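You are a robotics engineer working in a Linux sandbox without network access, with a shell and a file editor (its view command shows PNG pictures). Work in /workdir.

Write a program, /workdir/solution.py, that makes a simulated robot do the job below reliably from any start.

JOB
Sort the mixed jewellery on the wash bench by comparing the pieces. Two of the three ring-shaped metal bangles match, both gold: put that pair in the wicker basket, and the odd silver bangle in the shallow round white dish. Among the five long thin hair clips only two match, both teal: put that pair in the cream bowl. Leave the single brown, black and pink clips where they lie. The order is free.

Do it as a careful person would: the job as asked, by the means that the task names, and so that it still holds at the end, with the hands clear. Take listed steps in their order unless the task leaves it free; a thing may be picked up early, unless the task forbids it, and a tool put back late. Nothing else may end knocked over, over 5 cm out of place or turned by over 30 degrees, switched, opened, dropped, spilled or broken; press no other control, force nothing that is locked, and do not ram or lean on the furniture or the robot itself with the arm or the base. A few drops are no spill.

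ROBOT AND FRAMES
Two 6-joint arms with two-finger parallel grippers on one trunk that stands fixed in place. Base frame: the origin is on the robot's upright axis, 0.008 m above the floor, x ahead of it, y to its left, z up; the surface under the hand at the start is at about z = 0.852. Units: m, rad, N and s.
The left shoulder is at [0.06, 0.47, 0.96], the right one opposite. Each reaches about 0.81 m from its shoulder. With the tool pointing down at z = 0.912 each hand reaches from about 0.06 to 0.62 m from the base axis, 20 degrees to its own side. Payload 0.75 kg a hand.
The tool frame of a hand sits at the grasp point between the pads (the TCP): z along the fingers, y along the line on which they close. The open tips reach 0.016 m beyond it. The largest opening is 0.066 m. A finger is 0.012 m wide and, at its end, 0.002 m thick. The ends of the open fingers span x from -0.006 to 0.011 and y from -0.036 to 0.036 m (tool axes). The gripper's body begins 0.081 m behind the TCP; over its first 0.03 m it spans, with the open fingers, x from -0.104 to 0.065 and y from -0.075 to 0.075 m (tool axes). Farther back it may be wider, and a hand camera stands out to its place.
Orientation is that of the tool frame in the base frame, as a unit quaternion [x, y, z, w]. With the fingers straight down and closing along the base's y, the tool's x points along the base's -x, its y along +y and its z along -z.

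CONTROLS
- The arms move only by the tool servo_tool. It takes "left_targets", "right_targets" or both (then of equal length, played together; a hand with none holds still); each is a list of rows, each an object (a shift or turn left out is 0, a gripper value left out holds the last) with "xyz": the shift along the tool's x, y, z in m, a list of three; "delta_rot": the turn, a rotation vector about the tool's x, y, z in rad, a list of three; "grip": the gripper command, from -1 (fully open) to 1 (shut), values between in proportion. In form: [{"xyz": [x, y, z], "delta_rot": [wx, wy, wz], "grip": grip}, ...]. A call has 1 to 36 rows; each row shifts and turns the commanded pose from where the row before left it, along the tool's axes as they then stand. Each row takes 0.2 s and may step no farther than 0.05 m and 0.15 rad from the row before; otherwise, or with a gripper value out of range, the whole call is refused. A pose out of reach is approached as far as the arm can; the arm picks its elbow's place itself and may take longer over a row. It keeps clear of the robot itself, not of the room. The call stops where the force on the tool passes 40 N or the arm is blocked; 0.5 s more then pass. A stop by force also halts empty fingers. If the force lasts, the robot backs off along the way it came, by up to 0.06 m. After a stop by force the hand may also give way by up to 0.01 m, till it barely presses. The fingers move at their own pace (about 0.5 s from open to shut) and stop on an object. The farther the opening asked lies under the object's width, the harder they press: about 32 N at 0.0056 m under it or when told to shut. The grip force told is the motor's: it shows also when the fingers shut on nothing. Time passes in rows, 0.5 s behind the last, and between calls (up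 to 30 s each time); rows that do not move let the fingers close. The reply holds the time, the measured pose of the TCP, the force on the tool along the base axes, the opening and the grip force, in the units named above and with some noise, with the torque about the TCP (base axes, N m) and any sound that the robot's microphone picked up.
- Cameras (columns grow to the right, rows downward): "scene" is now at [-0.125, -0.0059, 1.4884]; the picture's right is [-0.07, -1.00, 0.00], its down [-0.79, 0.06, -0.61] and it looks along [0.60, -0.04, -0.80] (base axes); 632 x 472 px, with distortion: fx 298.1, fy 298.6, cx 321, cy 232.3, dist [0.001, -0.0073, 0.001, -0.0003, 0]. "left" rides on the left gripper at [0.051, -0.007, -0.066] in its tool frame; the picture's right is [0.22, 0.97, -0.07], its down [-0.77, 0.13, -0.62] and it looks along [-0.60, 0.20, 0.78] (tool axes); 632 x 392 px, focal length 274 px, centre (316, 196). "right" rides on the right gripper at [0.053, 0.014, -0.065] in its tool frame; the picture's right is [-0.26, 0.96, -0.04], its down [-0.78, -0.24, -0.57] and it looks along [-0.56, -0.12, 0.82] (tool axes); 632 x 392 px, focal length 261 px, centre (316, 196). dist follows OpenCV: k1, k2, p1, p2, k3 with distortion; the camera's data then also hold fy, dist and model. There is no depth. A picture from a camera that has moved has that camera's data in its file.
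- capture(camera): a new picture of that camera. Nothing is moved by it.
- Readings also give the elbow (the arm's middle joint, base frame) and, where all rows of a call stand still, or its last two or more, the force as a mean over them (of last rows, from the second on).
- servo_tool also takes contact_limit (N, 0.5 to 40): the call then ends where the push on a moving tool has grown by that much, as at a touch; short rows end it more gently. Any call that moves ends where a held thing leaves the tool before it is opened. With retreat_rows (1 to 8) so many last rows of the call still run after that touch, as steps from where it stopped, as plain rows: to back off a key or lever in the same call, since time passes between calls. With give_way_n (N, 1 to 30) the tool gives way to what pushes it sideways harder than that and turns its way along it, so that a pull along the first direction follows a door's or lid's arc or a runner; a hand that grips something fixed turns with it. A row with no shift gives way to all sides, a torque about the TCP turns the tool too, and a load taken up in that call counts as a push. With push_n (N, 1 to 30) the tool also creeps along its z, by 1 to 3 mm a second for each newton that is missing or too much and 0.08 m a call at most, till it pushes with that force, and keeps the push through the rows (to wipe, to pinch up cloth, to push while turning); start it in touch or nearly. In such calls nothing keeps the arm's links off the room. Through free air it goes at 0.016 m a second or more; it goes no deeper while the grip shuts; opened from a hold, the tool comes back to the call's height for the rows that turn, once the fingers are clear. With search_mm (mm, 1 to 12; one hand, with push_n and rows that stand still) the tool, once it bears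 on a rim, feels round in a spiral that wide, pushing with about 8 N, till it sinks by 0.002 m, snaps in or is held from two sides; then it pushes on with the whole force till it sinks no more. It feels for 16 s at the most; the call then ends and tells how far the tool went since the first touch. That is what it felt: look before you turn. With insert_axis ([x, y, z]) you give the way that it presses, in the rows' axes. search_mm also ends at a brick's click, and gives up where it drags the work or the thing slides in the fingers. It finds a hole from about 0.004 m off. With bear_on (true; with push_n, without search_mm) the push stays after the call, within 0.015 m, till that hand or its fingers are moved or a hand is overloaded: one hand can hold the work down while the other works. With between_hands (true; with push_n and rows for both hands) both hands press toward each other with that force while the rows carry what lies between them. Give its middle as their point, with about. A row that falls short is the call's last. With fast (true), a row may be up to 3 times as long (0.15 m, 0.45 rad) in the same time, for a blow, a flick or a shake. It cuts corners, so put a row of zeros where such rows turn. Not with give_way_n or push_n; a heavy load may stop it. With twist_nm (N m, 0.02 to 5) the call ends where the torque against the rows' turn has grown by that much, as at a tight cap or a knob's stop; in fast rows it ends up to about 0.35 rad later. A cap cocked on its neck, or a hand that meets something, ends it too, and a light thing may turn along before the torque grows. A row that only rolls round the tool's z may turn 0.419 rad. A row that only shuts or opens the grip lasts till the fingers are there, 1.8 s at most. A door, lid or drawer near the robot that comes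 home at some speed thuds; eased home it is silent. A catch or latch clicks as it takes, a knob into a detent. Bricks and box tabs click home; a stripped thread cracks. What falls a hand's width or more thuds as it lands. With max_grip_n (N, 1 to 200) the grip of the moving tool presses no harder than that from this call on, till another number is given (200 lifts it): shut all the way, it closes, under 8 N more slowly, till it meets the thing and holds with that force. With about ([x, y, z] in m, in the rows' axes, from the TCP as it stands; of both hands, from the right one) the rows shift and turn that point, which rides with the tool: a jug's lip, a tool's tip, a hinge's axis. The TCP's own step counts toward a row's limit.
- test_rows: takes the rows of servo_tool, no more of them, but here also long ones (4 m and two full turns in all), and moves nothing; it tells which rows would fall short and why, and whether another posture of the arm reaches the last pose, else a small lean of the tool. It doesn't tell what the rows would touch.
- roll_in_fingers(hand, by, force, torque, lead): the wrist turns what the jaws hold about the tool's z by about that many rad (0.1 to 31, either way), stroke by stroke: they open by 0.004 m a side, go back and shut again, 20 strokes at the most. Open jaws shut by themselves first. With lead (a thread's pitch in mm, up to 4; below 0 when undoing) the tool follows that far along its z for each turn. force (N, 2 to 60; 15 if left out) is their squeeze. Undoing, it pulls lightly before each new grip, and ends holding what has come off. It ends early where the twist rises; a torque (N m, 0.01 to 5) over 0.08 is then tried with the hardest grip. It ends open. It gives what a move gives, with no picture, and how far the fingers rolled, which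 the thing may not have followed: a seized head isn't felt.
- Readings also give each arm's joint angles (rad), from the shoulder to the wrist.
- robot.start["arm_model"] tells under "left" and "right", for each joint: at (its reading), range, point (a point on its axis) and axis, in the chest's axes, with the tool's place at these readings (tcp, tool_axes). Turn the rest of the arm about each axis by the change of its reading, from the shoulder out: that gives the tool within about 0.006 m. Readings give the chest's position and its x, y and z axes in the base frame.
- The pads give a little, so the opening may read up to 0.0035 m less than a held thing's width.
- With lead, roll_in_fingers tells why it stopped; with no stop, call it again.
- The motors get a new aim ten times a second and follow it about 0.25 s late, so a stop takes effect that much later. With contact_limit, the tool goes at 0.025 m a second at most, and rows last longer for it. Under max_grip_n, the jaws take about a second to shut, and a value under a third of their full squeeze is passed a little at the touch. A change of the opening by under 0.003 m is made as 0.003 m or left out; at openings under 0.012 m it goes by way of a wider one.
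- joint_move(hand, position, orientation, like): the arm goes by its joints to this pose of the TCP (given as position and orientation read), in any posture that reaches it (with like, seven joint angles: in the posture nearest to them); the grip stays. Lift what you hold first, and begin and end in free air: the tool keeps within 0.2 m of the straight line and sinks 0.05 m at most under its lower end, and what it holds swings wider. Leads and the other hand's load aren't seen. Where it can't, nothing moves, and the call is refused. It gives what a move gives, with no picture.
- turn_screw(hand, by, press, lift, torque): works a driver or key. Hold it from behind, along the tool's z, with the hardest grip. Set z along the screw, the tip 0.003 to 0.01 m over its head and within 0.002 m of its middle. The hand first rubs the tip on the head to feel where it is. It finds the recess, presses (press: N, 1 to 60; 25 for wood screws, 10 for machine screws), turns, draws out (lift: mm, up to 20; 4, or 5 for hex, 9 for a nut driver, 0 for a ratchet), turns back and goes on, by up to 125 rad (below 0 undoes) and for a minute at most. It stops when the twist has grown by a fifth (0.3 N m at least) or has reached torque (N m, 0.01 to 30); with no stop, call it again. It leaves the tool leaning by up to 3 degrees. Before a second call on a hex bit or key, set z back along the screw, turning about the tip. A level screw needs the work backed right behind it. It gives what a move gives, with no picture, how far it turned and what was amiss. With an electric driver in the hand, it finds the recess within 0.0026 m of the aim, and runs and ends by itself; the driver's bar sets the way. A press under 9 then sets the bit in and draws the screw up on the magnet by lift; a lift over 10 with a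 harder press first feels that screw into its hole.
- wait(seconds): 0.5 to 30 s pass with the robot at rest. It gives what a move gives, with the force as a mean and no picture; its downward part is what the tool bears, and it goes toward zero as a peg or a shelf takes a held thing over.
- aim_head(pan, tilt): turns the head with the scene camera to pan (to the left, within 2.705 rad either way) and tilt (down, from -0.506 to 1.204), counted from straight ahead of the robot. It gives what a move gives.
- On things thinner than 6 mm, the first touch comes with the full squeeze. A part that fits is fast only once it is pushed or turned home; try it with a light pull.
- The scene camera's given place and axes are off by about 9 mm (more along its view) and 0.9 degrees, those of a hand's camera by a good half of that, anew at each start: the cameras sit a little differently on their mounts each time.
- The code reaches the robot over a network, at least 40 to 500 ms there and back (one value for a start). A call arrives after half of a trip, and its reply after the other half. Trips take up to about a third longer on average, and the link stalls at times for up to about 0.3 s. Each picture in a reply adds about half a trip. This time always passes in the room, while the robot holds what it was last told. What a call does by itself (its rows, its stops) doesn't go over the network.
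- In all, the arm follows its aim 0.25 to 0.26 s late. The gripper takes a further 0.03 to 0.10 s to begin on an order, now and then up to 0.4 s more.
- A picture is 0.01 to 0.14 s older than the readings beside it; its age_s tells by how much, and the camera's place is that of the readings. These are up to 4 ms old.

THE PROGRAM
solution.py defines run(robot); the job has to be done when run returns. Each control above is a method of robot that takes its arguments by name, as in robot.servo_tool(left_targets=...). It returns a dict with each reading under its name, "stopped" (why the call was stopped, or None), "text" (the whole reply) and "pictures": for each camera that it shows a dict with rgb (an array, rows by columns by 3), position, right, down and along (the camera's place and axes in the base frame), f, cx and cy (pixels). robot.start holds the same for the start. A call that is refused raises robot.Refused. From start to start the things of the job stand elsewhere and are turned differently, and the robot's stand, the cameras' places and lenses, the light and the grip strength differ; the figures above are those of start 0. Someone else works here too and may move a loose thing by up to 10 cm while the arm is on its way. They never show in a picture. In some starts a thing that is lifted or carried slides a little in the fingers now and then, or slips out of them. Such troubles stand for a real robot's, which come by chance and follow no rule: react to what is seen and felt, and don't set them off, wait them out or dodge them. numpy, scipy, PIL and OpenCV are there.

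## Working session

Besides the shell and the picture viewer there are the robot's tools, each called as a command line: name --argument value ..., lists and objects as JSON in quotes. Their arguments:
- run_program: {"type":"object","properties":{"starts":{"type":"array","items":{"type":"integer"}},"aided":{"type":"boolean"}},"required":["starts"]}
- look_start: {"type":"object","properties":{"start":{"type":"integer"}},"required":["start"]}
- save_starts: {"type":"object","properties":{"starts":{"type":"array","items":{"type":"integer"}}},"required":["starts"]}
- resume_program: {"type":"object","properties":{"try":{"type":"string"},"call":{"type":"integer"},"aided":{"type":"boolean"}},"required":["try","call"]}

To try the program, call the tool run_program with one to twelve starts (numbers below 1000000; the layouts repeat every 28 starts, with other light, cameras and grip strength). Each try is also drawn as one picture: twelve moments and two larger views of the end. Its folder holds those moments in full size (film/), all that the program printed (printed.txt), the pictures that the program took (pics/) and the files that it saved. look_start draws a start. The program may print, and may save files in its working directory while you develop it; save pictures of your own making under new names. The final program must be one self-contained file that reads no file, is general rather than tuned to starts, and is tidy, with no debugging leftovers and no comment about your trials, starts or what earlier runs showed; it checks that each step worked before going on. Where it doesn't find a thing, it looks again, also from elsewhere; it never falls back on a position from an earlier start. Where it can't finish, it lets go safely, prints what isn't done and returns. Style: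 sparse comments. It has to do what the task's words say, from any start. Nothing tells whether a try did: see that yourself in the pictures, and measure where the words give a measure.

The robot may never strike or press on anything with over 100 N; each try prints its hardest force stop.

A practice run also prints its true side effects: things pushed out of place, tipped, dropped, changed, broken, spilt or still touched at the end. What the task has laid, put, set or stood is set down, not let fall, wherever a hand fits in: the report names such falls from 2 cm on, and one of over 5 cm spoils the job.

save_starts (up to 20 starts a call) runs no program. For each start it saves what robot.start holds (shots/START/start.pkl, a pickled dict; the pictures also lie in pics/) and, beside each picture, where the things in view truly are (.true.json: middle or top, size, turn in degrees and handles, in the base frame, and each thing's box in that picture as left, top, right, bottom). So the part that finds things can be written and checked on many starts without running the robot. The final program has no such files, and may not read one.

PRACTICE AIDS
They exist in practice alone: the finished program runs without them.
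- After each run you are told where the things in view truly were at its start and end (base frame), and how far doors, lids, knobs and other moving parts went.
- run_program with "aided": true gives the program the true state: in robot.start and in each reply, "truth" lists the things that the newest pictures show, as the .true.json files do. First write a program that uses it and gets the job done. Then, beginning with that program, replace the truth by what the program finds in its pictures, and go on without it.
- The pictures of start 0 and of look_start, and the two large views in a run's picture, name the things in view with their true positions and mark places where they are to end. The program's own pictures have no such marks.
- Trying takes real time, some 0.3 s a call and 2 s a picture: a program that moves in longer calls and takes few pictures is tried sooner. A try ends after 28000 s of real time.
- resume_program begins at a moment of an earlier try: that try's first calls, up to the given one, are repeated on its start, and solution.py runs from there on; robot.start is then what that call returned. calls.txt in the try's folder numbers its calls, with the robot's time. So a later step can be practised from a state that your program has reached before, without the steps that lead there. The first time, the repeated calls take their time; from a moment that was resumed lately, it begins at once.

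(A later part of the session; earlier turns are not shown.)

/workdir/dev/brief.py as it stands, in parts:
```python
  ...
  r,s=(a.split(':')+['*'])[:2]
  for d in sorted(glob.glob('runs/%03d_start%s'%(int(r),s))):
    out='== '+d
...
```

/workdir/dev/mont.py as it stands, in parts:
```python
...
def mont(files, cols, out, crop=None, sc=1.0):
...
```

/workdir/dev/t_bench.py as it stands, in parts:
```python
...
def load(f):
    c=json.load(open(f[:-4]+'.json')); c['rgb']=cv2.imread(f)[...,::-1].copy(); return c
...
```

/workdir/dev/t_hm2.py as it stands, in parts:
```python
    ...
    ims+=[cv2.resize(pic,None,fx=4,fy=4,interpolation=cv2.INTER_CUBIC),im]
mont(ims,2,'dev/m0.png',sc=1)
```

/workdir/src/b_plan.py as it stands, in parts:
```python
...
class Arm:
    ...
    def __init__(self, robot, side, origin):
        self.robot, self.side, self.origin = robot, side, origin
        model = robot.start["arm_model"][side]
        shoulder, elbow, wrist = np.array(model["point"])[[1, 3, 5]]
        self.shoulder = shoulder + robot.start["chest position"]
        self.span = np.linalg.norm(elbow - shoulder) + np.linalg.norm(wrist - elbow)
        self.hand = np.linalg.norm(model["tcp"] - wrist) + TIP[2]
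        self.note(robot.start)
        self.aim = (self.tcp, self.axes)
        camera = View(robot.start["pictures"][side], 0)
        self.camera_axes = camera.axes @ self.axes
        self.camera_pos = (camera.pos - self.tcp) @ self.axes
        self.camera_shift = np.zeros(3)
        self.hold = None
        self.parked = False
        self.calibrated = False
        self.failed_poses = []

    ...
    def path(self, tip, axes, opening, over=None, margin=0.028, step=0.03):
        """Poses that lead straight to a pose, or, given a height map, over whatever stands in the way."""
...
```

run_program --starts '[84,57,58,87,32,33,35,64,37,95,40,42]' --aided true

```text
start 84: the program ran to its end; ended at 244 s after 248 calls; force stops 0; side effects: none; picture: runs/029_start84/film.png
truly, at the start (base frame, m): bangle middle [0.42, 0.227, 0.858], turned -9.0 degrees; guest basket top [0.344, 0.047, 0.858], turned -176.0 degrees; bangle middle [0.292, 0.182, 0.858], turned -50.0 degrees; hair clip middle [0.316, -0.321, 0.854], turned -97.0 degrees; salts bowl top [0.332, -0.147, 0.857], turned 28.0 degrees; hair clip middle [0.388, -0.324, 0.854], turned -82.0 degrees; bangle middle [0.479, -0.177, 0.858], turned 92.0 degrees; spare soap dish top [0.528, -0.011, 0.857], turned -82.0 degrees; hair clip middle [0.241, -0.313, 0.854], turned 177.0 degrees; hair clip middle [0.483, 0.365, 0.854], turned -79.0 degrees; hair clip middle [0.247, -0.218, 0.854], turned 112.0 degrees; hair clip jaw middle [0.388, -0.321, 0.861], turned to -0.0 degrees (shut 0.0, open 19.0); guest basket middle [0.344, 0.047, 0.877], turned -176.0 degrees; pot lid middle [0.499, -0.369, 0.896], turned -93.0 degrees; hair clip jaw middle [0.317, -0.318, 0.861], turned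 to -0.0 degrees (shut 0.0, open 19.0); hand balm pot middle [0.499, -0.369, 0.875], turned -93.0 degrees
truly, at the end (base frame, m): bangle middle [0.382, 0.063, 0.864], turned 41.0 degrees; guest basket top [0.344, 0.047, 0.858], turned -176.0 degrees; bangle middle [0.308, 0.048, 0.864], turned -78.0 degrees; hair clip middle [0.336, -0.157, 0.887], turned -150.0 degrees; salts bowl top [0.333, -0.148, 0.857], turned 27.0 degrees; hair clip middle [0.335, -0.153, 0.874], turned -89.0 degrees; bangle middle [0.53, -0.014, 0.863], turned 115.0 degrees; spare soap dish top [0.528, -0.011, 0.857], turned -82.0 degrees; hair clip middle [0.241, -0.313, 0.854], turned 177.0 degrees; hair clip middle [0.483, 0.365, 0.854], turned -79.0 degrees; hair clip middle [0.247, -0.218, 0.854], turned 112.0 degrees; hair clip jaw middle [0.244, -0.313, 0.861], turned to -0.0 degrees (shut 0.0, open 19.0); hand lotion pump middle [0.545, -0.53, 1.019], slid to -0.0 (shut 0.0, open 0.013); pot lid middle [0.499, -0.369, 0.896], turned -93.0 degrees; hair clip jaw middle [0.248, -0.221, 0.861], turned to -0.0 degrees (shut 0.0, open 19.0); hair clip jaw middle [0.483, 0.368, 0.861], turned to -0.0 degrees (shut 0.0, open 19.0)
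truly, parts that move: hair clip jaw turns from 0 (shut) to 19 (open) degrees: -0 at the start, -0 to -0 on the way, -0 at the end; hair clip jaw turns from 0 (shut) to 19 (open) degrees: -0 at the start, -0 to -0 on the way, -0 at the end; hair clip jaw turns from 0 (shut) to 19 (open) degrees: -0 at the start, -0 to -0 on the way, -0 at the end; hand lotion pump slides from 0 (shut) to 13 (open) mm: -0 at the start, -0 to -0 on the way, -0 at the end; hair clip jaw turns from 0 (shut) to 19 (open) degrees: -0 at the start, -0 to -0 on the way, -0 at the end; soap blanks drawer slides from 0 (shut) to 328 (open) mm: 0 at the start, 0 to 0 on the way, 0 at the end; hair clip jaw turns from 0 (shut) to 19 (open) degrees: -0 at the start, -0 to -0 on the way, -0 at the end; hair clip jaw turns from 0 (shut) to 19 (open) degrees: -0 at the start, -0 to -0 on the way, -0 at the end
All five pieces are sorted.

start 57: the program ran to its end; ended at 281 s after 237 calls; force stops 0; side effects: none; picture: runs/029_start57/film.png
truly, at the start (base frame, m): bangle middle [0.411, 0.268, 0.863], turned 8.0 degrees; guest basket top [0.385, 0.043, 0.863], turned -9.0 degrees; bangle middle [0.314, 0.286, 0.863], turned -37.0 degrees; hair clip middle [0.44, -0.303, 0.859], turned 74.0 degrees; salts bowl top [0.364, -0.139, 0.862], turned -132.0 degrees; hair clip middle [0.257, -0.292, 0.859], turned -80.0 degrees; bangle middle [0.526, -0.114, 0.863], turned 15.0 degrees; spare soap dish top [0.593, 0.031, 0.861], turned -158.0 degrees; hair clip middle [0.351, -0.369, 0.859], turned 91.0 degrees; hair clip middle [0.393, 0.328, 0.859], turned -15.0 degrees; hair clip middle [0.279, -0.17, 0.859], turned -100.0 degrees; salts bowl middle [0.364, -0.139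, 0.883], turned -132.0 degrees; hair clip jaw middle [0.279, -0.168, 0.866], turned to -0.0 degrees (shut 0.0, open 19.0); hair clip jaw middle [0.256, -0.289, 0.866], turned to -0.0 degrees (shut 0.0, open 19.0); guest basket middle [0.385, 0.043, 0.883], turned -9.0 degrees; hair clip jaw middle [0.44, -0.306, 0.866], turned to -0.0 degrees (shut 0.0, open 19.0)
truly, at the end (base frame, m): bangle middle [0.345, 0.059, 0.869], turned -3.0 degrees; guest basket top [0.385, 0.043, 0.863], turned -9.0 degrees; bangle middle [0.424, 0.033, 0.869], turned -71.0 degrees; hair clip middle [0.362, -0.138, 0.883], turned 41.0 degrees; salts bowl top [0.364, -0.139, 0.862], turned -132.0 degrees; hair clip middle [0.37, -0.135, 0.893], turned -57.0 degrees; bangle middle [0.593, 0.029, 0.868], turned -19.0 degrees; spare soap dish top [0.593, 0.031, 0.861], turned -159.0 degrees; hair clip middle [0.351, -0.369, 0.859], turned 91.0 degrees; hair clip middle [0.393, 0.328, 0.859], turned -15.0 degrees; hair clip middle [0.279, -0.17, 0.859], turned -100.0 degrees; hair clip jaw middle [0.351, -0.372, 0.866], turned to -0.0 degrees (shut 0.0, open 19.0); hair clip jaw middle [0.391, 0.329, 0.866], turned to -0.0 degrees (shut 0.0, open 19.0); hand lotion pump middle [0.571, -0.522, 1.024], slid to -0.0 (shut 0.0, open 0.013); pot lid middle [0.523, -0.362, 0.899], turned -92.0 degrees; hand balm pot middle [0.523, -0.362, 0.879], turned -92.0 degrees
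truly, parts that move: hair clip jaw turns from 0 (shut) to 19 (open) degrees: -0 at the start, -0 to -0 on the way, -0 at the end; hair clip jaw turns from 0 (shut) to 19 (open) degrees: -0 at the start, -0 to -0 on the way, -0 at the end; hair clip jaw turns from 0 (shut) to 19 (open) degrees: -0 at the start, -0 to -0 on the way, -0 at the end; hair clip jaw turns from 0 (shut) to 19 (open) degrees: -0 at the start, -0 to -0 on the way, -0 at the end; hair clip jaw turns from 0 (shut) to 19 (open) degrees: -0 at the start, -0 to -0 on the way, -0 at the end; hand lotion pump slides from 0 (shut) to 13 (open) mm: -0 at the start, -0 to -0 on the way, -0 at the end; soap blanks drawer slides from 0 (shut) to 328 (open) mm: 0 at the start, 0 to 0 on the way, 0 at the end; hair clip jaw turns from 0 (shut) to 19 (open) degrees: -0 at the start, -0 to -0 on the way, -0 at the end
All five pieces are sorted.

start 58: the program ran to its end; ended at 278 s after 277 calls; force stops 0; side effects: none; picture: runs/029_start58/film.png
truly, at the start (base frame, m): bangle middle [0.46, 0.237, 0.866], turned -171.0 degrees; guest basket top [0.368, 0.079, 0.866], turned 176.0 degrees; bangle middle [0.369, 0.275, 0.866], turned -99.0 degrees; hair clip middle [0.31, -0.36, 0.862], turned -144.0 degrees; salts bowl top [0.363, -0.142, 0.865], turned 163.0 degrees; hair clip middle [0.373, -0.238, 0.862], turned -15.0 degrees; bangle middle [0.5, -0.196, 0.866], turned -159.0 degrees; spare soap dish top [0.579, -0.021, 0.864], turned -92.0 degrees; hair clip middle [0.267, -0.47, 0.862], turned 86.0 degrees; hair clip middle [0.32, 0.365, 0.862], turned 95.0 degrees; hair clip middle [0.284, -0.203, 0.862], turned -85.0 degrees; guest basket middle [0.368,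 0.079, 0.886], turned 176.0 degrees; hair clip jaw middle [0.283, -0.2, 0.869], turned to -0.0 degrees (shut 0.0, open 19.0); salts bowl middle [0.363, -0.142, 0.886], turned 163.0 degrees; hair clip jaw middle [0.371, -0.237, 0.869], turned to -0.0 degrees (shut 0.0, open 19.0); hair clip jaw middle [0.312, -0.358, 0.869], turned to -0.0 degrees (shut 0.0, open 19.0)
truly, at the end (base frame, m): bangle middle [0.419, 0.087, 0.872], turned -126.0 degrees; guest basket top [0.368, 0.079, 0.866], turned 176.0 degrees; bangle middle [0.335, 0.069, 0.872], turned -106.0 degrees; hair clip middle [0.354, -0.154, 0.88], turned -137.0 degrees; salts bowl top [0.358, -0.151, 0.865], turned 159.0 degrees; hair clip middle [0.354, -0.154, 0.892], turned -50.0 degrees; bangle middle [0.582, -0.024, 0.871], turned 159.0 degrees; spare soap dish top [0.579, -0.021, 0.864], turned -92.0 degrees; hair clip middle [0.267, -0.47, 0.862], turned 86.0 degrees; hair clip middle [0.32, 0.365, 0.862], turned 95.0 degrees; hair clip middle [0.284, -0.203, 0.862], turned -85.0 degrees; hair clip jaw middle [0.267, -0.472, 0.869], turned to -0.0 degrees (shut 0.0, open 19.0); hair clip jaw middle [0.32, 0.363, 0.869], turned to -0.0 degrees (shut 0.0, open 19.0); hand lotion pump middle [0.553, -0.539, 1.027], slid to -0.0 (shut 0.0, open 0.013); pot lid middle [0.512, -0.377, 0.904], turned -95.0 degrees; hair clip jaw middle [0.283, -0.2, 0.869], turned to -0.0 degrees (shut 0.0, open 19.0)
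truly, parts that move: hair clip jaw turns from 0 (shut) to 19 (open) degrees: -0 at the start, -0 to -0 on the way, -0 at the end; hair clip jaw turns from 0 (shut) to 19 (open) degrees: -0 at the start, -0 to -0 on the way, -0 at the end; hair clip jaw turns from 0 (shut) to 19 (open) degrees: -0 at the start, -0 to -0 on the way, -0 at the end; hair clip jaw turns from 0 (shut) to 19 (open) degrees: -0 at the start, -0 to -0 on the way, -0 at the end; hair clip jaw turns from 0 (shut) to 19 (open) degrees: -0 at the start, -0 to -0 on the way, -0 at the end; hand lotion pump slides from 0 (shut) to 13 (open) mm: -0 at the start, -0 to -0 on the way, -0 at the end; soap blanks drawer slides from 0 (shut) to 328 (open) mm: 0 at the start, 0 to 0 on the way, 0 at the end; hair clip jaw turns from 0 (shut) to 19 (open) degrees: -0 at the start, -0 to -0 on the way, -0 at the end
All five pieces are sorted.

start 87: the program ran to its end; ended at 364 s after 268 calls; force stops 0; side effects: none; picture: runs/029_start87/film.png
truly, at the start (base frame, m): bangle middle [0.445, 0.312, 0.868], turned 2.0 degrees; guest basket top [0.374, 0.117, 0.869], turned -1.0 degrees; bangle middle [0.297, 0.365, 0.868], turned 86.0 degrees; hair clip middle [0.403, -0.204, 0.864], turned -83.0 degrees; salts bowl top [0.362, -0.073, 0.867], turned -99.0 degrees; hair clip middle [0.347, -0.16, 0.864], turned 13.0 degrees; bangle middle [0.497, -0.092, 0.868], turned -165.0 degrees; spare soap dish top [0.571, 0.06, 0.867], turned -89.0 degrees; hair clip middle [0.31, -0.306, 0.864], turned -176.0 degrees; hair clip middle [0.365, 0.393, 0.864], turned 80.0 degrees; hair clip middle [0.285, -0.047, 0.864], turned 88.0 degrees; hair clip jaw middle [0.285, -0.05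, 0.872], turned to -0.0 degrees (shut 0.0, open 19.0); salts bowl middle [0.362, -0.073, 0.889], turned -99.0 degrees; guest basket middle [0.374, 0.117, 0.888], turned -1.0 degrees; hair clip jaw middle [0.345, -0.161, 0.872], turned to -0.0 degrees (shut 0.0, open 19.0); hair clip jaw middle [0.402, -0.201, 0.872], turned to -0.0 degrees (shut 0.0, open 19.0)
truly, at the end (base frame, m): bangle middle [0.337, 0.128, 0.875], turned 48.0 degrees; guest basket top [0.374, 0.117, 0.869], turned -1.0 degrees; bangle middle [0.42, 0.125, 0.875], turned 93.0 degrees; hair clip middle [0.36, -0.081, 0.883], turned -87.0 degrees; salts bowl top [0.362, -0.075, 0.867], turned -100.0 degrees; bangle middle [0.572, 0.062, 0.873], turned -179.0 degrees; spare soap dish top [0.572, 0.06, 0.867], turned -89.0 degrees; hair clip middle [0.31, -0.306, 0.864], turned -176.0 degrees; hair clip middle [0.365, 0.393, 0.864], turned 80.0 degrees; hair clip middle [0.285, -0.047, 0.864], turned 88.0 degrees; hair clip jaw middle [0.364, 0.39, 0.872], turned to -0.0 degrees (shut 0.0, open 19.0); hair clip jaw middle [0.313, -0.306, 0.872], turned to -0.0 degrees (shut 0.0, open 19.0); hand lotion pump middle [0.581, -0.441, 1.029], slid to -0.0 (shut 0.0, open 0.013); monday lid middle [0.519, -0.567, 0.881], turned to -0.0 degrees (shut 0.0, open 120.0); wooden spatula middle [0.526, 0.439, 0.864], turned -87.0 degrees; tuesday lid middle [0.52, -0.588, 0.881], turned to -0.0 degrees (shut 0.0, open 120.0)
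truly, parts that move: hair clip jaw turns from 0 (shut) to 19 (open) degrees: -0 at the start, -0 to -0 on the way, -0 at the end; hair clip jaw turns from 0 (shut) to 19 (open) degrees: -0 at the start, -0 to -0 on the way, -0 at the end; hair clip jaw turns from 0 (shut) to 19 (open) degrees: -0 at the start, -0 to -0 on the way, -0 at the end; hair clip jaw turns from 0 (shut) to 19 (open) degrees: -0 at the start, -0 to -0 on the way, -0 at the end; hair clip jaw turns from 0 (shut) to 19 (open) degrees: -0 at the start, -0 to -0 on the way, -0 at the end; hand lotion pump slides from 0 (shut) to 13 (open) mm: -0 at the start, -0 to -0 on the way, -0 at the end; monday lid turns from 0 (shut) to 120 (open) degrees: -0 at the start, -0 to -0 on the way, -0 at the end; soap blanks drawer slides from 0 (shut) to 328 (open) mm: 0 at the start, 0 to 0 on the way, 0 at the end
All five pieces are sorted.

start 32: the program ran to its end; ended at 257 s after 248 calls; force stops 0; side effects: none; picture: runs/029_start32/film.png
truly, at the start (base frame, m): bangle middle [0.431, 0.2, 0.87], turned 80.0 degrees; guest basket top [0.38, 0.047, 0.87], turned -10.0 degrees; bangle middle [0.326, 0.241, 0.87], turned -45.0 degrees; hair clip middle [0.445, -0.354, 0.866], turned -55.0 degrees; salts bowl top [0.366, -0.154, 0.869], turned 74.0 degrees; hair clip middle [0.338, -0.295, 0.866], turned 139.0 degrees; bangle middle [0.508, -0.15, 0.87], turned 36.0 degrees; spare soap dish top [0.569, -0.01, 0.869], turned -78.0 degrees; hair clip middle [0.323, -0.349, 0.866], turned 30.0 degrees; hair clip middle [0.441, 0.372, 0.866], turned -71.0 degrees; hair clip middle [0.259, -0.181, 0.866], turned 90.0 degrees; salts bowl middle [0.366, -0.154, 0.89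], turned 74.0 degrees; hair clip jaw middle [0.259, -0.184, 0.873], turned to -0.0 degrees (shut 0.0, open 19.0); guest basket middle [0.38, 0.047, 0.89], turned -10.0 degrees; hair clip jaw middle [0.34, -0.297, 0.873], turned to -0.0 degrees (shut 0.0, open 19.0); hair clip jaw middle [0.321, -0.351, 0.873], turned to -0.0 degrees (shut 0.0, open 19.0)
truly, at the end (base frame, m): bangle middle [0.421, 0.03, 0.876], turned 53.0 degrees; guest basket top [0.38, 0.047, 0.87], turned -10.0 degrees; bangle middle [0.342, 0.043, 0.876], turned -78.0 degrees; hair clip middle [0.363, -0.151, 0.885], turned -75.0 degrees; salts bowl top [0.366, -0.156, 0.869], turned 74.0 degrees; hair clip middle [0.361, -0.166, 0.892], turned -179.0 degrees; bangle middle [0.567, -0.012, 0.875], turned 71.0 degrees; spare soap dish top [0.569, -0.01, 0.869], turned -78.0 degrees; hair clip middle [0.323, -0.349, 0.866], turned 30.0 degrees; hair clip middle [0.441, 0.372, 0.866], turned -71.0 degrees; hair clip middle [0.259, -0.181, 0.866], turned 90.0 degrees; hair clip jaw middle [0.321, -0.351, 0.873], turned to -0.0 degrees (shut 0.0, open 19.0); hair clip jaw middle [0.44, 0.375, 0.873], turned to -0.0 degrees (shut 0.0, open 19.0); pot lid middle [0.523, -0.368, 0.908], turned -92.0 degrees; hand lotion pump middle [0.572, -0.528, 1.031], slid to -0.0 (shut 0.0, open 0.013); hair clip jaw middle [0.259, -0.184, 0.873], turned to -0.0 degrees (shut 0.0, open 19.0)
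truly, parts that move: hair clip jaw turns from 0 (shut) to 19 (open) degrees: -0 at the start, -0 to -0 on the way, -0 at the end; hair clip jaw turns from 0 (shut) to 19 (open) degrees: -0 at the start, -0 to -0 on the way, -0 at the end; hair clip jaw turns from 0 (shut) to 19 (open) degrees: -0 at the start, -0 to -0 on the way, -0 at the end; hair clip jaw turns from 0 (shut) to 19 (open) degrees: -0 at the start, -0 to -0 on the way, -0 at the end; hair clip jaw turns from 0 (shut) to 19 (open) degrees: -0 at the start, -0 to -0 on the way, -0 at the end; soap blanks drawer slides from 0 (shut) to 328 (open) mm: 0 at the start, 0 to 0 on the way, 0 at the end; hair clip jaw turns from 0 (shut) to 19 (open) degrees: -0 at the start, -0 to -0 on the way, -0 at the end; wax drawer slides from 0 (shut) to 328 (open) mm: 0 at the start, 0 to 0 on the way, 0 at the end
All five pieces are sorted.

start 33: the program ran to its end; ended at 335 s after 241 calls; force stops 0; side effects: none; picture: runs/029_start33/film.png
truly, at the start (base frame, m): bangle middle [0.413, 0.152, 0.856], turned -175.0 degrees; guest basket top [0.385, -0.033, 0.857], turned -179.0 degrees; bangle middle [0.313, 0.188, 0.856], turned -133.0 degrees; hair clip middle [0.503, -0.432, 0.852], turned -101.0 degrees; salts bowl top [0.385, -0.206, 0.855], turned -171.0 degrees; hair clip middle [0.456, -0.321, 0.852], turned 160.0 degrees; bangle middle [0.522, -0.199, 0.856], turned -6.0 degrees; spare soap dish top [0.571, -0.042, 0.855], turned -85.0 degrees; hair clip middle [0.41, -0.49, 0.852], turned -30.0 degrees; hair clip middle [0.434, 0.236, 0.852], turned 32.0 degrees; hair clip middle [0.302, -0.214, 0.852], turned 88.0 degrees; salts bowl middle [0.385, -0.206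, 0.876], turned -171.0 degrees; hair clip jaw middle [0.459, -0.322, 0.859], turned to -0.0 degrees (shut 0.0, open 19.0); guest basket middle [0.385, -0.033, 0.877], turned -179.0 degrees; hair clip jaw middle [0.302, -0.217, 0.859], turned to -0.0 degrees (shut 0.0, open 19.0); hair clip jaw middle [0.504, -0.429, 0.859], turned to -0.0 degrees (shut 0.0, open 19.0)
truly, at the end (base frame, m): bangle middle [0.43, -0.023, 0.863], turned 150.0 degrees; guest basket top [0.385, -0.033, 0.857], turned -179.0 degrees; bangle middle [0.34, -0.043, 0.863], turned -137.0 degrees; hair clip middle [0.381, -0.21, 0.87], turned -108.0 degrees; salts bowl top [0.384, -0.205, 0.855], turned -170.0 degrees; hair clip middle [0.384, -0.198, 0.879], turned -179.0 degrees; bangle middle [0.573, -0.043, 0.861], turned -77.0 degrees; spare soap dish top [0.571, -0.042, 0.855], turned -85.0 degrees; hair clip middle [0.41, -0.49, 0.852], turned -30.0 degrees; hair clip middle [0.302, -0.214, 0.852], turned 88.0 degrees; hair clip jaw middle [0.407, -0.489, 0.859], turned to -0.0 degrees (shut 0.0, open 19.0); hair clip jaw middle [0.302, -0.217, 0.859], turned to -0.0 degrees (shut 0.0, open 19.0); hair clip jaw middle [0.383, -0.205, 0.876], turned to -0.0 degrees (shut 0.0, open 19.0); hair clip jaw middle [0.387, -0.196, 0.886], turned to -0.0 degrees (shut 0.0, open 19.0); salts bowl middle [0.384, -0.205, 0.876], turned -170.0 degrees; cleaning sponge middle [0.528, 0.518, 0.868]
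truly, parts that move: hair clip jaw turns from 0 (shut) to 19 (open) degrees: -0 at the start, -0 to -0 on the way, -0 at the end; hair clip jaw turns from 0 (shut) to 19 (open) degrees: -0 at the start, -0 to -0 on the way, -0 at the end; hair clip jaw turns from 0 (shut) to 19 (open) degrees: -0 at the start, -0 to -0 on the way, -0 at the end; hair clip jaw turns from 0 (shut) to 19 (open) degrees: -0 at the start, -0 to -0 on the way, -0 at the end; hair clip jaw turns from 0 (shut) to 19 (open) degrees: -0 at the start, -0 to -0 on the way, -0 at the end; soap blanks drawer slides from 0 (shut) to 328 (open) mm: 0 at the start, 0 to 0 on the way, 0 at the end; hair clip jaw turns from 0 (shut) to 19 (open) degrees: -0 at the start, -0 to -0 on the way, -0 at the end; hair clip jaw turns from 0 (shut) to 19 (open) degrees: -0 at the start, -0 to -0 on the way, -0 at the end
All five pieces are sorted.

start 35: the program ran to its end; ended at 325 s after 260 calls; force stops 0; side effects: none; picture: runs/029_start35/film.png
truly, at the start (base frame, m): bangle middle [0.376, 0.222, 0.866], turned -104.0 degrees; guest basket top [0.348, 0.06, 0.866], turned 3.0 degrees; bangle middle [0.264, 0.199, 0.866], turned -168.0 degrees; hair clip middle [0.311, -0.3, 0.861], turned 30.0 degrees; salts bowl top [0.367, -0.136, 0.864], turned -6.0 degrees; hair clip middle [0.366, -0.294, 0.861], turned -63.0 degrees; bangle middle [0.5, -0.082, 0.866], turned -91.0 degrees; spare soap dish top [0.553, 0.015, 0.864], turned -95.0 degrees; hair clip middle [0.245, -0.328, 0.861], turned 94.0 degrees; hair clip middle [0.394, 0.415, 0.861], turned 17.0 degrees; salts bowl middle [0.367, -0.136, 0.886], turned -6.0 degrees; guest basket middle [0.348, 0.06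, 0.886], turned 3.0 degrees; hair clip jaw middle [0.238, -0.116, 0.869], turned to -0.0 degrees (shut 0.0, open 19.0); hair clip jaw middle [0.308, -0.301, 0.869], turned to -0.0 degrees (shut 0.0, open 19.0); hair clip jaw middle [0.364, -0.291, 0.869], turned to -0.0 degrees (shut 0.0, open 19.0); hair clip jaw middle [0.245, -0.331, 0.869], turned to -0.0 degrees (shut 0.0, open 19.0)
truly, at the end (base frame, m): bangle middle [0.386, 0.072, 0.872], turned -79.0 degrees; guest basket top [0.348, 0.06, 0.866], turned 3.0 degrees; bangle middle [0.309, 0.054, 0.872], turned 176.0 degrees; hair clip middle [0.372, -0.138, 0.89], turned 39.0 degrees; salts bowl top [0.364, -0.134, 0.864], turned -8.0 degrees; hair clip middle [0.359, -0.131, 0.88], turned -46.0 degrees; bangle middle [0.557, 0.011, 0.871], turned -114.0 degrees; spare soap dish top [0.553, 0.013, 0.864], turned -96.0 degrees; hair clip middle [0.245, -0.328, 0.861], turned 94.0 degrees; hair clip middle [0.394, 0.415, 0.861], turned 17.0 degrees; hair clip jaw middle [0.245, -0.331, 0.869], turned to -0.0 degrees (shut 0.0, open 19.0); hair clip jaw middle [0.392, 0.414, 0.869], turned to -0.0 degrees (shut 0.0, open 19.0); hand lotion pump middle [0.568, -0.493, 1.027], slid to -0.0 (shut 0.0, open 0.013); wooden spatula middle [0.483, 0.384, 0.861], turned -85.0 degrees; pot lid middle [0.51, -0.335, 0.902], turned -89.0 degrees; hand balm pot middle [0.51, -0.335, 0.882], turned -89.0 degrees
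truly, parts that move: hair clip jaw turns from 0 (shut) to 19 (open) degrees: -0 at the start, -0 to -0 on the way, -0 at the end; hair clip jaw turns from 0 (shut) to 19 (open) degrees: -0 at the start, -0 to -0 on the way, -0 at the end; hair clip jaw turns from 0 (shut) to 19 (open) degrees: -0 at the start, -0 to -0 on the way, -0 at the end; hair clip jaw turns from 0 (shut) to 19 (open) degrees: -0 at the start, -0 to -0 on the way, -0 at the end; hair clip jaw turns from 0 (shut) to 19 (open) degrees: -0 at the start, -0 to -0 on the way, -0 at the end; hand lotion pump slides from 0 (shut) to 13 (open) mm: -0 at the start, -0 to -0 on the way, -0 at the end; soap blanks drawer slides from 0 (shut) to 328 (open) mm: 0 at the start, 0 to 0 on the way, 0 at the end; hair clip jaw turns from 0 (shut) to 19 (open) degrees: -0 at the start, -0 to -0 on the way, -0 at the end
All five pieces are sorted.

start 64: the program ran to its end; ended at 248 s after 250 calls; force stops 0; side effects: none; picture: runs/029_start64/film.png
truly, at the start (base frame, m): bangle middle [0.384, 0.322, 0.866], turned -77.0 degrees; guest basket top [0.362, 0.12, 0.866], turned -5.0 degrees; bangle middle [0.307, 0.275, 0.866], turned 162.0 degrees; salts bowl top [0.357, -0.056, 0.864], turned 104.0 degrees; hair clip middle [0.401, -0.233, 0.862], turned -113.0 degrees; bangle middle [0.473, -0.117, 0.866], turned 12.0 degrees; spare soap dish top [0.563, 0.129, 0.864], turned -98.0 degrees; hair clip middle [0.336, -0.216, 0.862], turned -37.0 degrees; hair clip middle [0.298, 0.449, 0.862], turned 174.0 degrees; hair clip middle [0.26, -0.15, 0.862], turned 79.0 degrees; hair clip jaw middle [0.26, -0.152, 0.869], turned to -0.0 degrees (shut 0.0, open 19.0); salts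 bowl middle [0.357, -0.056, 0.885], turned 104.0 degrees; guest basket middle [0.362, 0.12, 0.886], turned -5.0 degrees; hair clip jaw middle [0.334, -0.214, 0.869], turned to -0.0 degrees (shut 0.0, open 19.0); hair clip jaw middle [0.402, -0.23, 0.869], turned to -0.0 degrees (shut 0.0, open 19.0); hair clip jaw middle [0.44, -0.3, 0.869], turned to -0.0 degrees (shut 0.0, open 19.0)
truly, at the end (base frame, m): bangle middle [0.325, 0.131, 0.872], turned -38.0 degrees; guest basket top [0.362, 0.12, 0.866], turned -5.0 degrees; bangle middle [0.404, 0.126, 0.872], turned -173.0 degrees; hair clip middle [0.355, -0.047, 0.89], turned -18.0 degrees; salts bowl top [0.354, -0.054, 0.864], turned 106.0 degrees; hair clip middle [0.35, -0.057, 0.88], turned -132.0 degrees; bangle middle [0.567, 0.127, 0.871], turned 84.0 degrees; spare soap dish top [0.563, 0.129, 0.864], turned -98.0 degrees; hair clip middle [0.336, -0.216, 0.862], turned -37.0 degrees; hair clip middle [0.298, 0.449, 0.862], turned 174.0 degrees; hair clip middle [0.26, -0.15, 0.862], turned 79.0 degrees; hair clip jaw middle [0.301, 0.448, 0.869], turned to -0.0 degrees (shut 0.0, open 19.0); wooden spatula middle [0.489, 0.462, 0.862], turned -84.0 degrees; hair clip jaw middle [0.334, -0.214, 0.869], turned to -0.0 degrees (shut 0.0, open 19.0); hand lotion pump middle [0.592, -0.413, 1.027], slid to -0.0 (shut 0.0, open 0.013); face mask cup middle [0.555, 0.434, 0.89], turned -88.0 degrees
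truly, parts that move: hair clip jaw turns from 0 (shut) to 19 (open) degrees: -0 at the start, -0 to -0 on the way, -0 at the end; hair clip jaw turns from 0 (shut) to 19 (open) degrees: -0 at the start, -0 to -0 on the way, -0 at the end; hair clip jaw turns from 0 (shut) to 19 (open) degrees: -0 at the start, -0 to -0 on the way, -0 at the end; hair clip jaw turns from 0 (shut) to 19 (open) degrees: -0 at the start, -0 to -0 on the way, -0 at the end; hair clip jaw turns from 0 (shut) to 19 (open) degrees: -0 at the start, -0 to -0 on the way, -0 at the end; monday lid turns from 0 (shut) to 120 (open) degrees: -0 at the start, -0 to -0 on the way, -0 at the end; hand lotion pump slides from 0 (shut) to 13 (open) mm: -0 at the start, -0 to -0 on the way, -0 at the end; soap blanks drawer slides from 0 (shut) to 328 (open) mm: 0 at the start, 0 to 0 on the way, 0 at the end
All five pieces are sorted.

start 37: the program ran to its end; ended at 242 s after 249 calls; force stops 0; side effects: none; picture: runs/029_start37/film.png
truly, at the start (base frame, m): bangle middle [0.496, 0.222, 0.866], turned -105.0 degrees; guest basket top [0.396, 0.099, 0.866], turned -11.0 degrees; bangle middle [0.344, 0.248, 0.866], turned 102.0 degrees; hair clip middle [0.411, -0.321, 0.862], turned -123.0 degrees; salts bowl top [0.404, -0.094, 0.865], turned 162.0 degrees; hair clip middle [0.351, -0.225, 0.862], turned 102.0 degrees; bangle middle [0.554, -0.094, 0.866], turned 98.0 degrees; spare soap dish top [0.599, 0.004, 0.865], turned -110.0 degrees; hair clip middle [0.31, -0.403, 0.862], turned -21.0 degrees; hair clip middle [0.421, 0.408, 0.862], turned -118.0 degrees; hair clip middle [0.297, -0.089, 0.862], turned 84.0 degrees; hair clip jaw middle [0.297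, -0.092, 0.869], turned to -0.0 degrees (shut 0.0, open 19.0); hair clip jaw middle [0.351, -0.227, 0.869], turned to -0.0 degrees (shut 0.0, open 19.0); salts bowl middle [0.404, -0.094, 0.887], turned 162.0 degrees; guest basket middle [0.396, 0.099, 0.885], turned -11.0 degrees; hair clip jaw middle [0.412, -0.318, 0.869], turned to -0.0 degrees (shut 0.0, open 19.0)
truly, at the end (base frame, m): bangle middle [0.429, 0.078, 0.872], turned -119.0 degrees; guest basket top [0.396, 0.099, 0.866], turned -11.0 degrees; bangle middle [0.353, 0.094, 0.872], turned 67.0 degrees; salts bowl top [0.404, -0.094, 0.865], turned 162.0 degrees; hair clip middle [0.4, -0.091, 0.886], turned 86.0 degrees; bangle middle [0.598, 0.003, 0.871], turned 70.0 degrees; spare soap dish top [0.599, 0.004, 0.865], turned -110.0 degrees; hair clip middle [0.31, -0.403, 0.862], turned -21.0 degrees; hair clip middle [0.421, 0.408, 0.862], turned -118.0 degrees; hair clip middle [0.297, -0.089, 0.862], turned 84.0 degrees; hair clip jaw middle [0.308, -0.402, 0.869], turned to -0.0 degrees (shut 0.0, open 19.0); hair clip jaw middle [0.422, 0.411, 0.869], turned to -0.0 degrees (shut 0.0, open 19.0); hand lotion pump middle [0.573, -0.512, 1.027], slid to -0.0 (shut 0.0, open 0.013); pot lid middle [0.537, -0.348, 0.9], turned -97.0 degrees; hand balm pot middle [0.537, -0.348, 0.88], turned -97.0 degrees; hand lotion bottle middle [0.574, -0.504, 0.931], turned -7.0 degrees
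truly, parts that move: hair clip jaw turns from 0 (shut) to 19 (open) degrees: -0 at the start, -0 to -0 on the way, -0 at the end; hair clip jaw turns from 0 (shut) to 19 (open) degrees: -0 at the start, -0 to -0 on the way, -0 at the end; hair clip jaw turns from 0 (shut) to 19 (open) degrees: -0 at the start, -0 to -0 on the way, -0 at the end; hair clip jaw turns from 0 (shut) to 19 (open) degrees: -0 at the start, -0 to -0 on the way, -0 at the end; hair clip jaw turns from 0 (shut) to 19 (open) degrees: -0 at the start, -0 to -0 on the way, -0 at the end; hand lotion pump slides from 0 (shut) to 13 (open) mm: -0 at the start, -0 to -0 on the way, -0 at the end; soap blanks drawer slides from 0 (shut) to 328 (open) mm: 0 at the start, 0 to 0 on the way, 0 at the end; hair clip jaw turns from 0 (shut) to 19 (open) degrees: -0 at the start, -0 to -0 on the way, -0 at the end
All five pieces are sorted.

start 95: the program ran to its end; ended at 359 s after 289 calls; force stops 0; side effects: none; picture: runs/029_start95/film.png
truly, at the start (base frame, m): bangle middle [0.431, 0.194, 0.867], turned -109.0 degrees; guest basket top [0.374, 0.06, 0.867], turned 6.0 degrees; bangle middle [0.297, 0.27, 0.867], turned -134.0 degrees; hair clip middle [0.511, -0.198, 0.863], turned 28.0 degrees; salts bowl top [0.377, -0.131, 0.866], turned -158.0 degrees; hair clip middle [0.368, -0.302, 0.863], turned -135.0 degrees; bangle middle [0.506, -0.118, 0.867], turned -85.0 degrees; spare soap dish top [0.557, 0.079, 0.866], turned -94.0 degrees; hair clip middle [0.356, -0.438, 0.863], turned 165.0 degrees; hair clip middle [0.417, 0.412, 0.863], turned 81.0 degrees; hair clip middle [0.268, -0.148, 0.863], turned 111.0 degrees; salts bowl middle [0.377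, -0.131, 0.889], turned -158.0 degrees; hair clip jaw middle [0.269, -0.151, 0.871], turned to -0.0 degrees (shut 0.0, open 19.0); guest basket middle [0.374, 0.06, 0.886], turned 6.0 degrees; hair clip jaw middle [0.37, -0.3, 0.871], turned to -0.0 degrees (shut 0.0, open 19.0); hair clip jaw middle [0.509, -0.2, 0.871], turned to -0.0 degrees (shut 0.0, open 19.0)
truly, at the end (base frame, m): bangle middle [0.425, 0.055, 0.873], turned -165.0 degrees; guest basket top [0.374, 0.06, 0.867], turned 6.0 degrees; bangle middle [0.344, 0.052, 0.873], turned -169.0 degrees; hair clip middle [0.372, -0.135, 0.883], turned 41.0 degrees; salts bowl top [0.376, -0.132, 0.866], turned -157.0 degrees; hair clip middle [0.377, -0.135, 0.894], turned -144.0 degrees; bangle middle [0.561, 0.082, 0.872], turned -100.0 degrees; spare soap dish top [0.557, 0.079, 0.866], turned -94.0 degrees; hair clip middle [0.356, -0.438, 0.863], turned 165.0 degrees; hair clip middle [0.417, 0.412, 0.863], turned 81.0 degrees; hair clip middle [0.268, -0.148, 0.863], turned 111.0 degrees; hair clip jaw middle [0.359, -0.438, 0.871], turned to -0.0 degrees (shut 0.0, open 19.0); hair clip jaw middle [0.417, 0.409, 0.871], turned to -0.0 degrees (shut 0.0, open 19.0); wooden spatula middle [0.491, 0.404, 0.863], turned -82.0 degrees; cleaning sponge middle [0.506, 0.606, 0.879]; hair clip jaw middle [0.269, -0.151, 0.871], turned to -0.0 degrees (shut 0.0, open 19.0)
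truly, parts that move: hair clip jaw turns from 0 (shut) to 19 (open) degrees: -0 at the start, -0 to -0 on the way, -0 at the end; hair clip jaw turns from 0 (shut) to 19 (open) degrees: -0 at the start, -0 to -0 on the way, -0 at the end; hair clip jaw turns from 0 (shut) to 19 (open) degrees: -0 at the start, -0 to -0 on the way, -0 at the end; hair clip jaw turns from 0 (shut) to 19 (open) degrees: -0 at the start, -0 to -0 on the way, -0 at the end; hair clip jaw turns from 0 (shut) to 19 (open) degrees: -0 at the start, -0 to -0 on the way, -0 at the end; soap blanks drawer slides from 0 (shut) to 328 (open) mm: 0 at the start, 0 to 0 on the way, 0 at the end; hair clip jaw turns from 0 (shut) to 19 (open) degrees: -0 at the start, -0 to -0 on the way, -0 at the end; hair clip jaw turns from 0 (shut) to 19 (open) degrees: -0 at the start, -0 to -0 on the way, -0 at the end
All five pieces are sorted.

start 40: the program ran to its end; ended at 349 s after 275 calls; force stops 0; side effects: none; picture: runs/029_start40/film.png
truly, at the start (base frame, m): bangle middle [0.441, 0.382, 0.862], turned 102.0 degrees; guest basket top [0.343, 0.105, 0.862], turned -10.0 degrees; bangle middle [0.29, 0.273, 0.862], turned 148.0 degrees; hair clip middle [0.441, -0.319, 0.858], turned 58.0 degrees; salts bowl top [0.333, -0.081, 0.86], turned 8.0 degrees; hair clip middle [0.278, -0.215, 0.858], turned 25.0 degrees; bangle middle [0.466, -0.051, 0.862], turned 72.0 degrees; spare soap dish top [0.54, 0.056, 0.86], turned -91.0 degrees; hair clip middle [0.28, -0.343, 0.858], turned -115.0 degrees; hair clip middle [0.442, 0.454, 0.858], turned -25.0 degrees; hair clip middle [0.23, -0.195, 0.858], turned -91.0 degrees; salts bowl middle [0.333, -0.081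, 0.882], turned 8.0 degrees; guest basket middle [0.343, 0.105, 0.881], turned -10.0 degrees; hair clip jaw middle [0.23, -0.192, 0.865], turned to -0.0 degrees (shut 0.0, open 19.0); hair clip jaw middle [0.276, -0.217, 0.865], turned to -0.0 degrees (shut 0.0, open 19.0); water jug middle [0.559, 0.226, 0.919], turned -131.0 degrees
truly, at the end (base frame, m): bangle middle [0.39, 0.104, 0.868], turned 62.0 degrees; guest basket top [0.343, 0.105, 0.862], turned -10.0 degrees; bangle middle [0.305, 0.1, 0.868], turned 128.0 degrees; hair clip middle [0.328, -0.085, 0.876], turned 46.0 degrees; salts bowl top [0.332, -0.082, 0.86], turned 8.0 degrees; hair clip middle [0.333, -0.084, 0.887], turned 46.0 degrees; bangle middle [0.541, 0.055, 0.867], turned 25.0 degrees; spare soap dish top [0.54, 0.056, 0.86], turned -91.0 degrees; hair clip middle [0.28, -0.343, 0.858], turned -115.0 degrees; hair clip middle [0.442, 0.454, 0.858], turned -25.0 degrees; hair clip middle [0.229, -0.195, 0.858], turned -93.0 degrees; hair clip jaw middle [0.281, -0.341, 0.865], turned to -0.0 degrees (shut 0.0, open 19.0); hair clip jaw middle [0.439, 0.455, 0.865], turned to -0.0 degrees (shut 0.0, open 19.0); hand lotion pump middle [0.567, -0.458, 1.023], slid to -0.0 (shut 0.0, open 0.013); hair clip jaw middle [0.229, -0.192, 0.865], turned to -0.0 degrees (shut 0.0, open 19.0); wooden spatula middle [0.515, 0.421, 0.857], turned -87.0 degrees
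truly, parts that move: hair clip jaw turns from 0 (shut) to 19 (open) degrees: -0 at the start, -0 to -0 on the way, -0 at the end; hair clip jaw turns from 0 (shut) to 19 (open) degrees: -0 at the start, -0 to -0 on the way, -0 at the end; hair clip jaw turns from 0 (shut) to 19 (open) degrees: -0 at the start, -0 to -0 on the way, -0 at the end; hair clip jaw turns from 0 (shut) to 19 (open) degrees: -0 at the start, -0 to -0 on the way, -0 at the end; hair clip jaw turns from 0 (shut) to 19 (open) degrees: -0 at the start, -0 to -0 on the way, -0 at the end; hand lotion pump slides from 0 (shut) to 13 (open) mm: -0 at the start, -0 to -0 on the way, -0 at the end; soap blanks drawer slides from 0 (shut) to 328 (open) mm: 0 at the start, 0 to 0 on the way, 0 at the end; hair clip jaw turns from 0 (shut) to 19 (open) degrees: -0 at the start, -0 to -0 on the way, -0 at the end
All five pieces are sorted.

start 42: the program ran to its end; ended at 276 s after 289 calls; force stops 0; side effects: none; picture: runs/029_start42/film.png
truly, at the start (base frame, m): bangle middle [0.5, 0.241, 0.875], turned 157.0 degrees; guest basket top [0.42, 0.064, 0.875], turned 2.0 degrees; bangle middle [0.349, 0.207, 0.875], turned 91.0 degrees; hair clip middle [0.37, -0.272, 0.871], turned -78.0 degrees; salts bowl top [0.365, -0.101, 0.874], turned 180.0 degrees; hair clip middle [0.321, -0.226, 0.871], turned -97.0 degrees; bangle middle [0.527, -0.123, 0.875], turned 46.0 degrees; spare soap dish top [0.608, 0.025, 0.874], turned -103.0 degrees; hair clip middle [0.449, -0.379, 0.871], turned 59.0 degrees; hair clip middle [0.504, 0.431, 0.871], turned 46.0 degrees; hair clip middle [0.283, -0.206, 0.871], turned 91.0 degrees; salts bowl middle [0.365, -0.101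, 0.896], turned 180.0 degrees; hair clip jaw middle [0.321, -0.223, 0.879], turned to -0.0 degrees (shut 0.0, open 19.0); hair clip jaw middle [0.284, -0.209, 0.879], turned to -0.0 degrees (shut 0.0, open 19.0); hair clip jaw middle [0.37, -0.269, 0.879], turned to -0.0 degrees (shut 0.0, open 19.0); guest basket middle [0.42, 0.064, 0.893], turned 2.0 degrees
truly, at the end (base frame, m): bangle middle [0.465, 0.068, 0.881], turned 175.0 degrees; guest basket top [0.42, 0.064, 0.875], turned 2.0 degrees; bangle middle [0.387, 0.043, 0.881], turned 49.0 degrees; hair clip middle [0.384, -0.133, 0.905], turned -108.0 degrees; salts bowl top [0.365, -0.102, 0.874], turned -180.0 degrees; hair clip middle [0.37, -0.096, 0.891], turned -167.0 degrees; bangle middle [0.606, 0.028, 0.88], turned 33.0 degrees; spare soap dish top [0.608, 0.025, 0.874], turned -103.0 degrees; hair clip middle [0.449, -0.379, 0.871], turned 59.0 degrees; hair clip middle [0.504, 0.431, 0.871], turned 46.0 degrees; hair clip middle [0.283, -0.206, 0.871], turned 91.0 degrees; hair clip jaw middle [0.448, -0.382, 0.879], turned to -0.0 degrees (shut 0.0, open 19.0); hand lotion pump middle [0.574, -0.512, 1.036], slid to -0.0 (shut 0.0, open 0.013); hair clip jaw middle [0.502, 0.429, 0.879], turned to -0.0 degrees (shut 0.0, open 19.0); hair clip jaw middle [0.284, -0.209, 0.879], turned to -0.0 degrees (shut 0.0, open 19.0); pot lid middle [0.536, -0.348, 0.914], turned -96.0 degrees
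truly, parts that move: hair clip jaw turns from 0 (shut) to 19 (open) degrees: -0 at the start, -0 to -0 on the way, -0 at the end; hair clip jaw turns from 0 (shut) to 19 (open) degrees: -0 at the start, -0 to -0 on the way, -0 at the end; hair clip jaw turns from 0 (shut) to 19 (open) degrees: -0 at the start, -0 to -0 on the way, -0 at the end; hair clip jaw turns from 0 (shut) to 19 (open) degrees: -0 at the start, -0 to -0 on the way, -0 at the end; hair clip jaw turns from 0 (shut) to 19 (open) degrees: -0 at the start, -0 to -0 on the way, -0 at the end; hand lotion pump slides from 0 (shut) to 13 (open) mm: -0 at the start, -0 to -0 on the way, -0 at the end; soap blanks drawer slides from 0 (shut) to 328 (open) mm: 0 at the start, 0 to 0 on the way, 0 at the end; hair clip jaw turns from 0 (shut) to 19 (open) degrees: -0 at the start, -0 to -0 on the way, -0 at the end
All five pieces are sorted.
```

```bash
cd /workdir && cat dev/mont.py; ls runs/029_start42 runs/029_start42/film; ls runs/029_start42/pics | tail -4; cat > dev/ends.py <<'E'
import sys,glob,cv2,json,numpy as np
sys.path[:0]=['dev']
from mont import *
ims=[]
for a in sys.argv[1:]:
    r,s=(a.split(':')+['*'])[:2]
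    for d in sorted(glob.glob('runs/%03d_start%s'%(int(r),s))):
        f=sorted(glob.glob(d+'/pics/*scene*.png'))[-1]
        im=cv2.imread(f); c=json.load(open(f[:-4]+'.json'))
        ax=np.array([c[k] for k in('right','down','along')]); l=ax@(np.array([.43,0,.88])-c['position'])
        u,v=int(l[0]/l[2]*c['f']+c['cx']),int(l[1]/l[2]*c['f']+c['cy'])
        im=cv2.resize(im[v-62:v+63,u-100:u+100],None,fx=2.2,fy=2.2,interpolation=cv2.INTER_CUBIC)
        cv2.putText(im,d[5:],(4,16),0,.55,(0,0,255),2); ims.append(im)
mont(ims,3,'dev/m0.png',sc=1)
E
python3 dev/ends.py 29 28:90 28:97 28:101; python3 dev/brief.py 29:42
```

```text
import sys, cv2, numpy as np
def mont(files, cols, out, crop=None, sc=1.0):
    ims=[]
    for f in files:
        im=cv2.imread(f) if isinstance(f,str) else f
        if crop: im=im[crop[1]:crop[3],crop[0]:crop[2]]
        if sc!=1: im=cv2.resize(im,None,fx=sc,fy=sc,interpolation=cv2.INTER_CUBIC if sc>1 else cv2.INTER_AREA)
        im=im.copy()
        if isinstance(f,str): cv2.putText(im,f[-32:],(2,12),0,0.4,(0,0,255),1)
        ims.append(im)
    h=max(i.shape[0] for i in ims); w=max(i.shape[1] for i in ims)
    rows=(len(ims)+cols-1)//cols
    M=np.zeros((rows*h,cols*w,3),np.uint8)
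    for k,i in enumerate(ims):
        M[(k//cols)*h:(k//cols)*h+i.shape[0],(k%cols)*w:(k%cols)*w+i.shape[1]]=i
    cv2.imwrite(out,M)
if __name__=='__main__':
    mont(sys.argv[3:],int(sys.argv[2]),sys.argv[1])
runs/029_start42:
calls.txt
dev.txt
film
film.png
log.pkl
moves.pkl
pics
printed.txt
solution.py

runs/029_start42/film:
00_0s.png
01_23s.png
02_44s.png
03_69s.png
04_92s.png
05_115s.png
06_138s.png
07_170s.png
08_200s.png
09_237s.png
10_262s.png
11_276s.png
312_right.json
312_right.png
314_scene.json
314_scene.png
== runs/029_start42
7 gold 0.349,0.219 l p0 r0 c0.15 .84 NONE give@14.9
18 gold 0.392,0.296 l p0 r0 c0.15 .83
22 gold 0.392,0.296 l p10 r0 c0.30 .88 .86 T-1,-1,1 shut4 rel0.2 set1,-3,3 .81
68 gold 0.506,0.253 l p20 r0 c0.53 .85 .79 .79 T0,0,4 shut6 rel0.2 set2,0,0 .75
119 teal 0.327,-0.231 r p0 r0 c2.01 .81
123 teal 0.346,-0.231 r p-10 r0 c1.67 .81 .67 .77 .73 T0,0,-4 shut12 rel0.6 rim-5,-2,-2(0.11) set0,1,-2 cov1.1
173 teal 0.327,-0.231 r p0 r0 c4.96 .54
179 teal 0.314,-0.200 r p0 r8 c7.88 .77 .67 .64 T1,1,1 shut12 rel3.6 rim-5,17,4(0.06) set-1,4,-2 cov1.7
225 silver 0.539,-0.123 r p41 r0 c7.95 .79 .73 T1,1,-1 shut8 rel6.1 rim-4,4,-6(0.57) set0,0,1 .61
```

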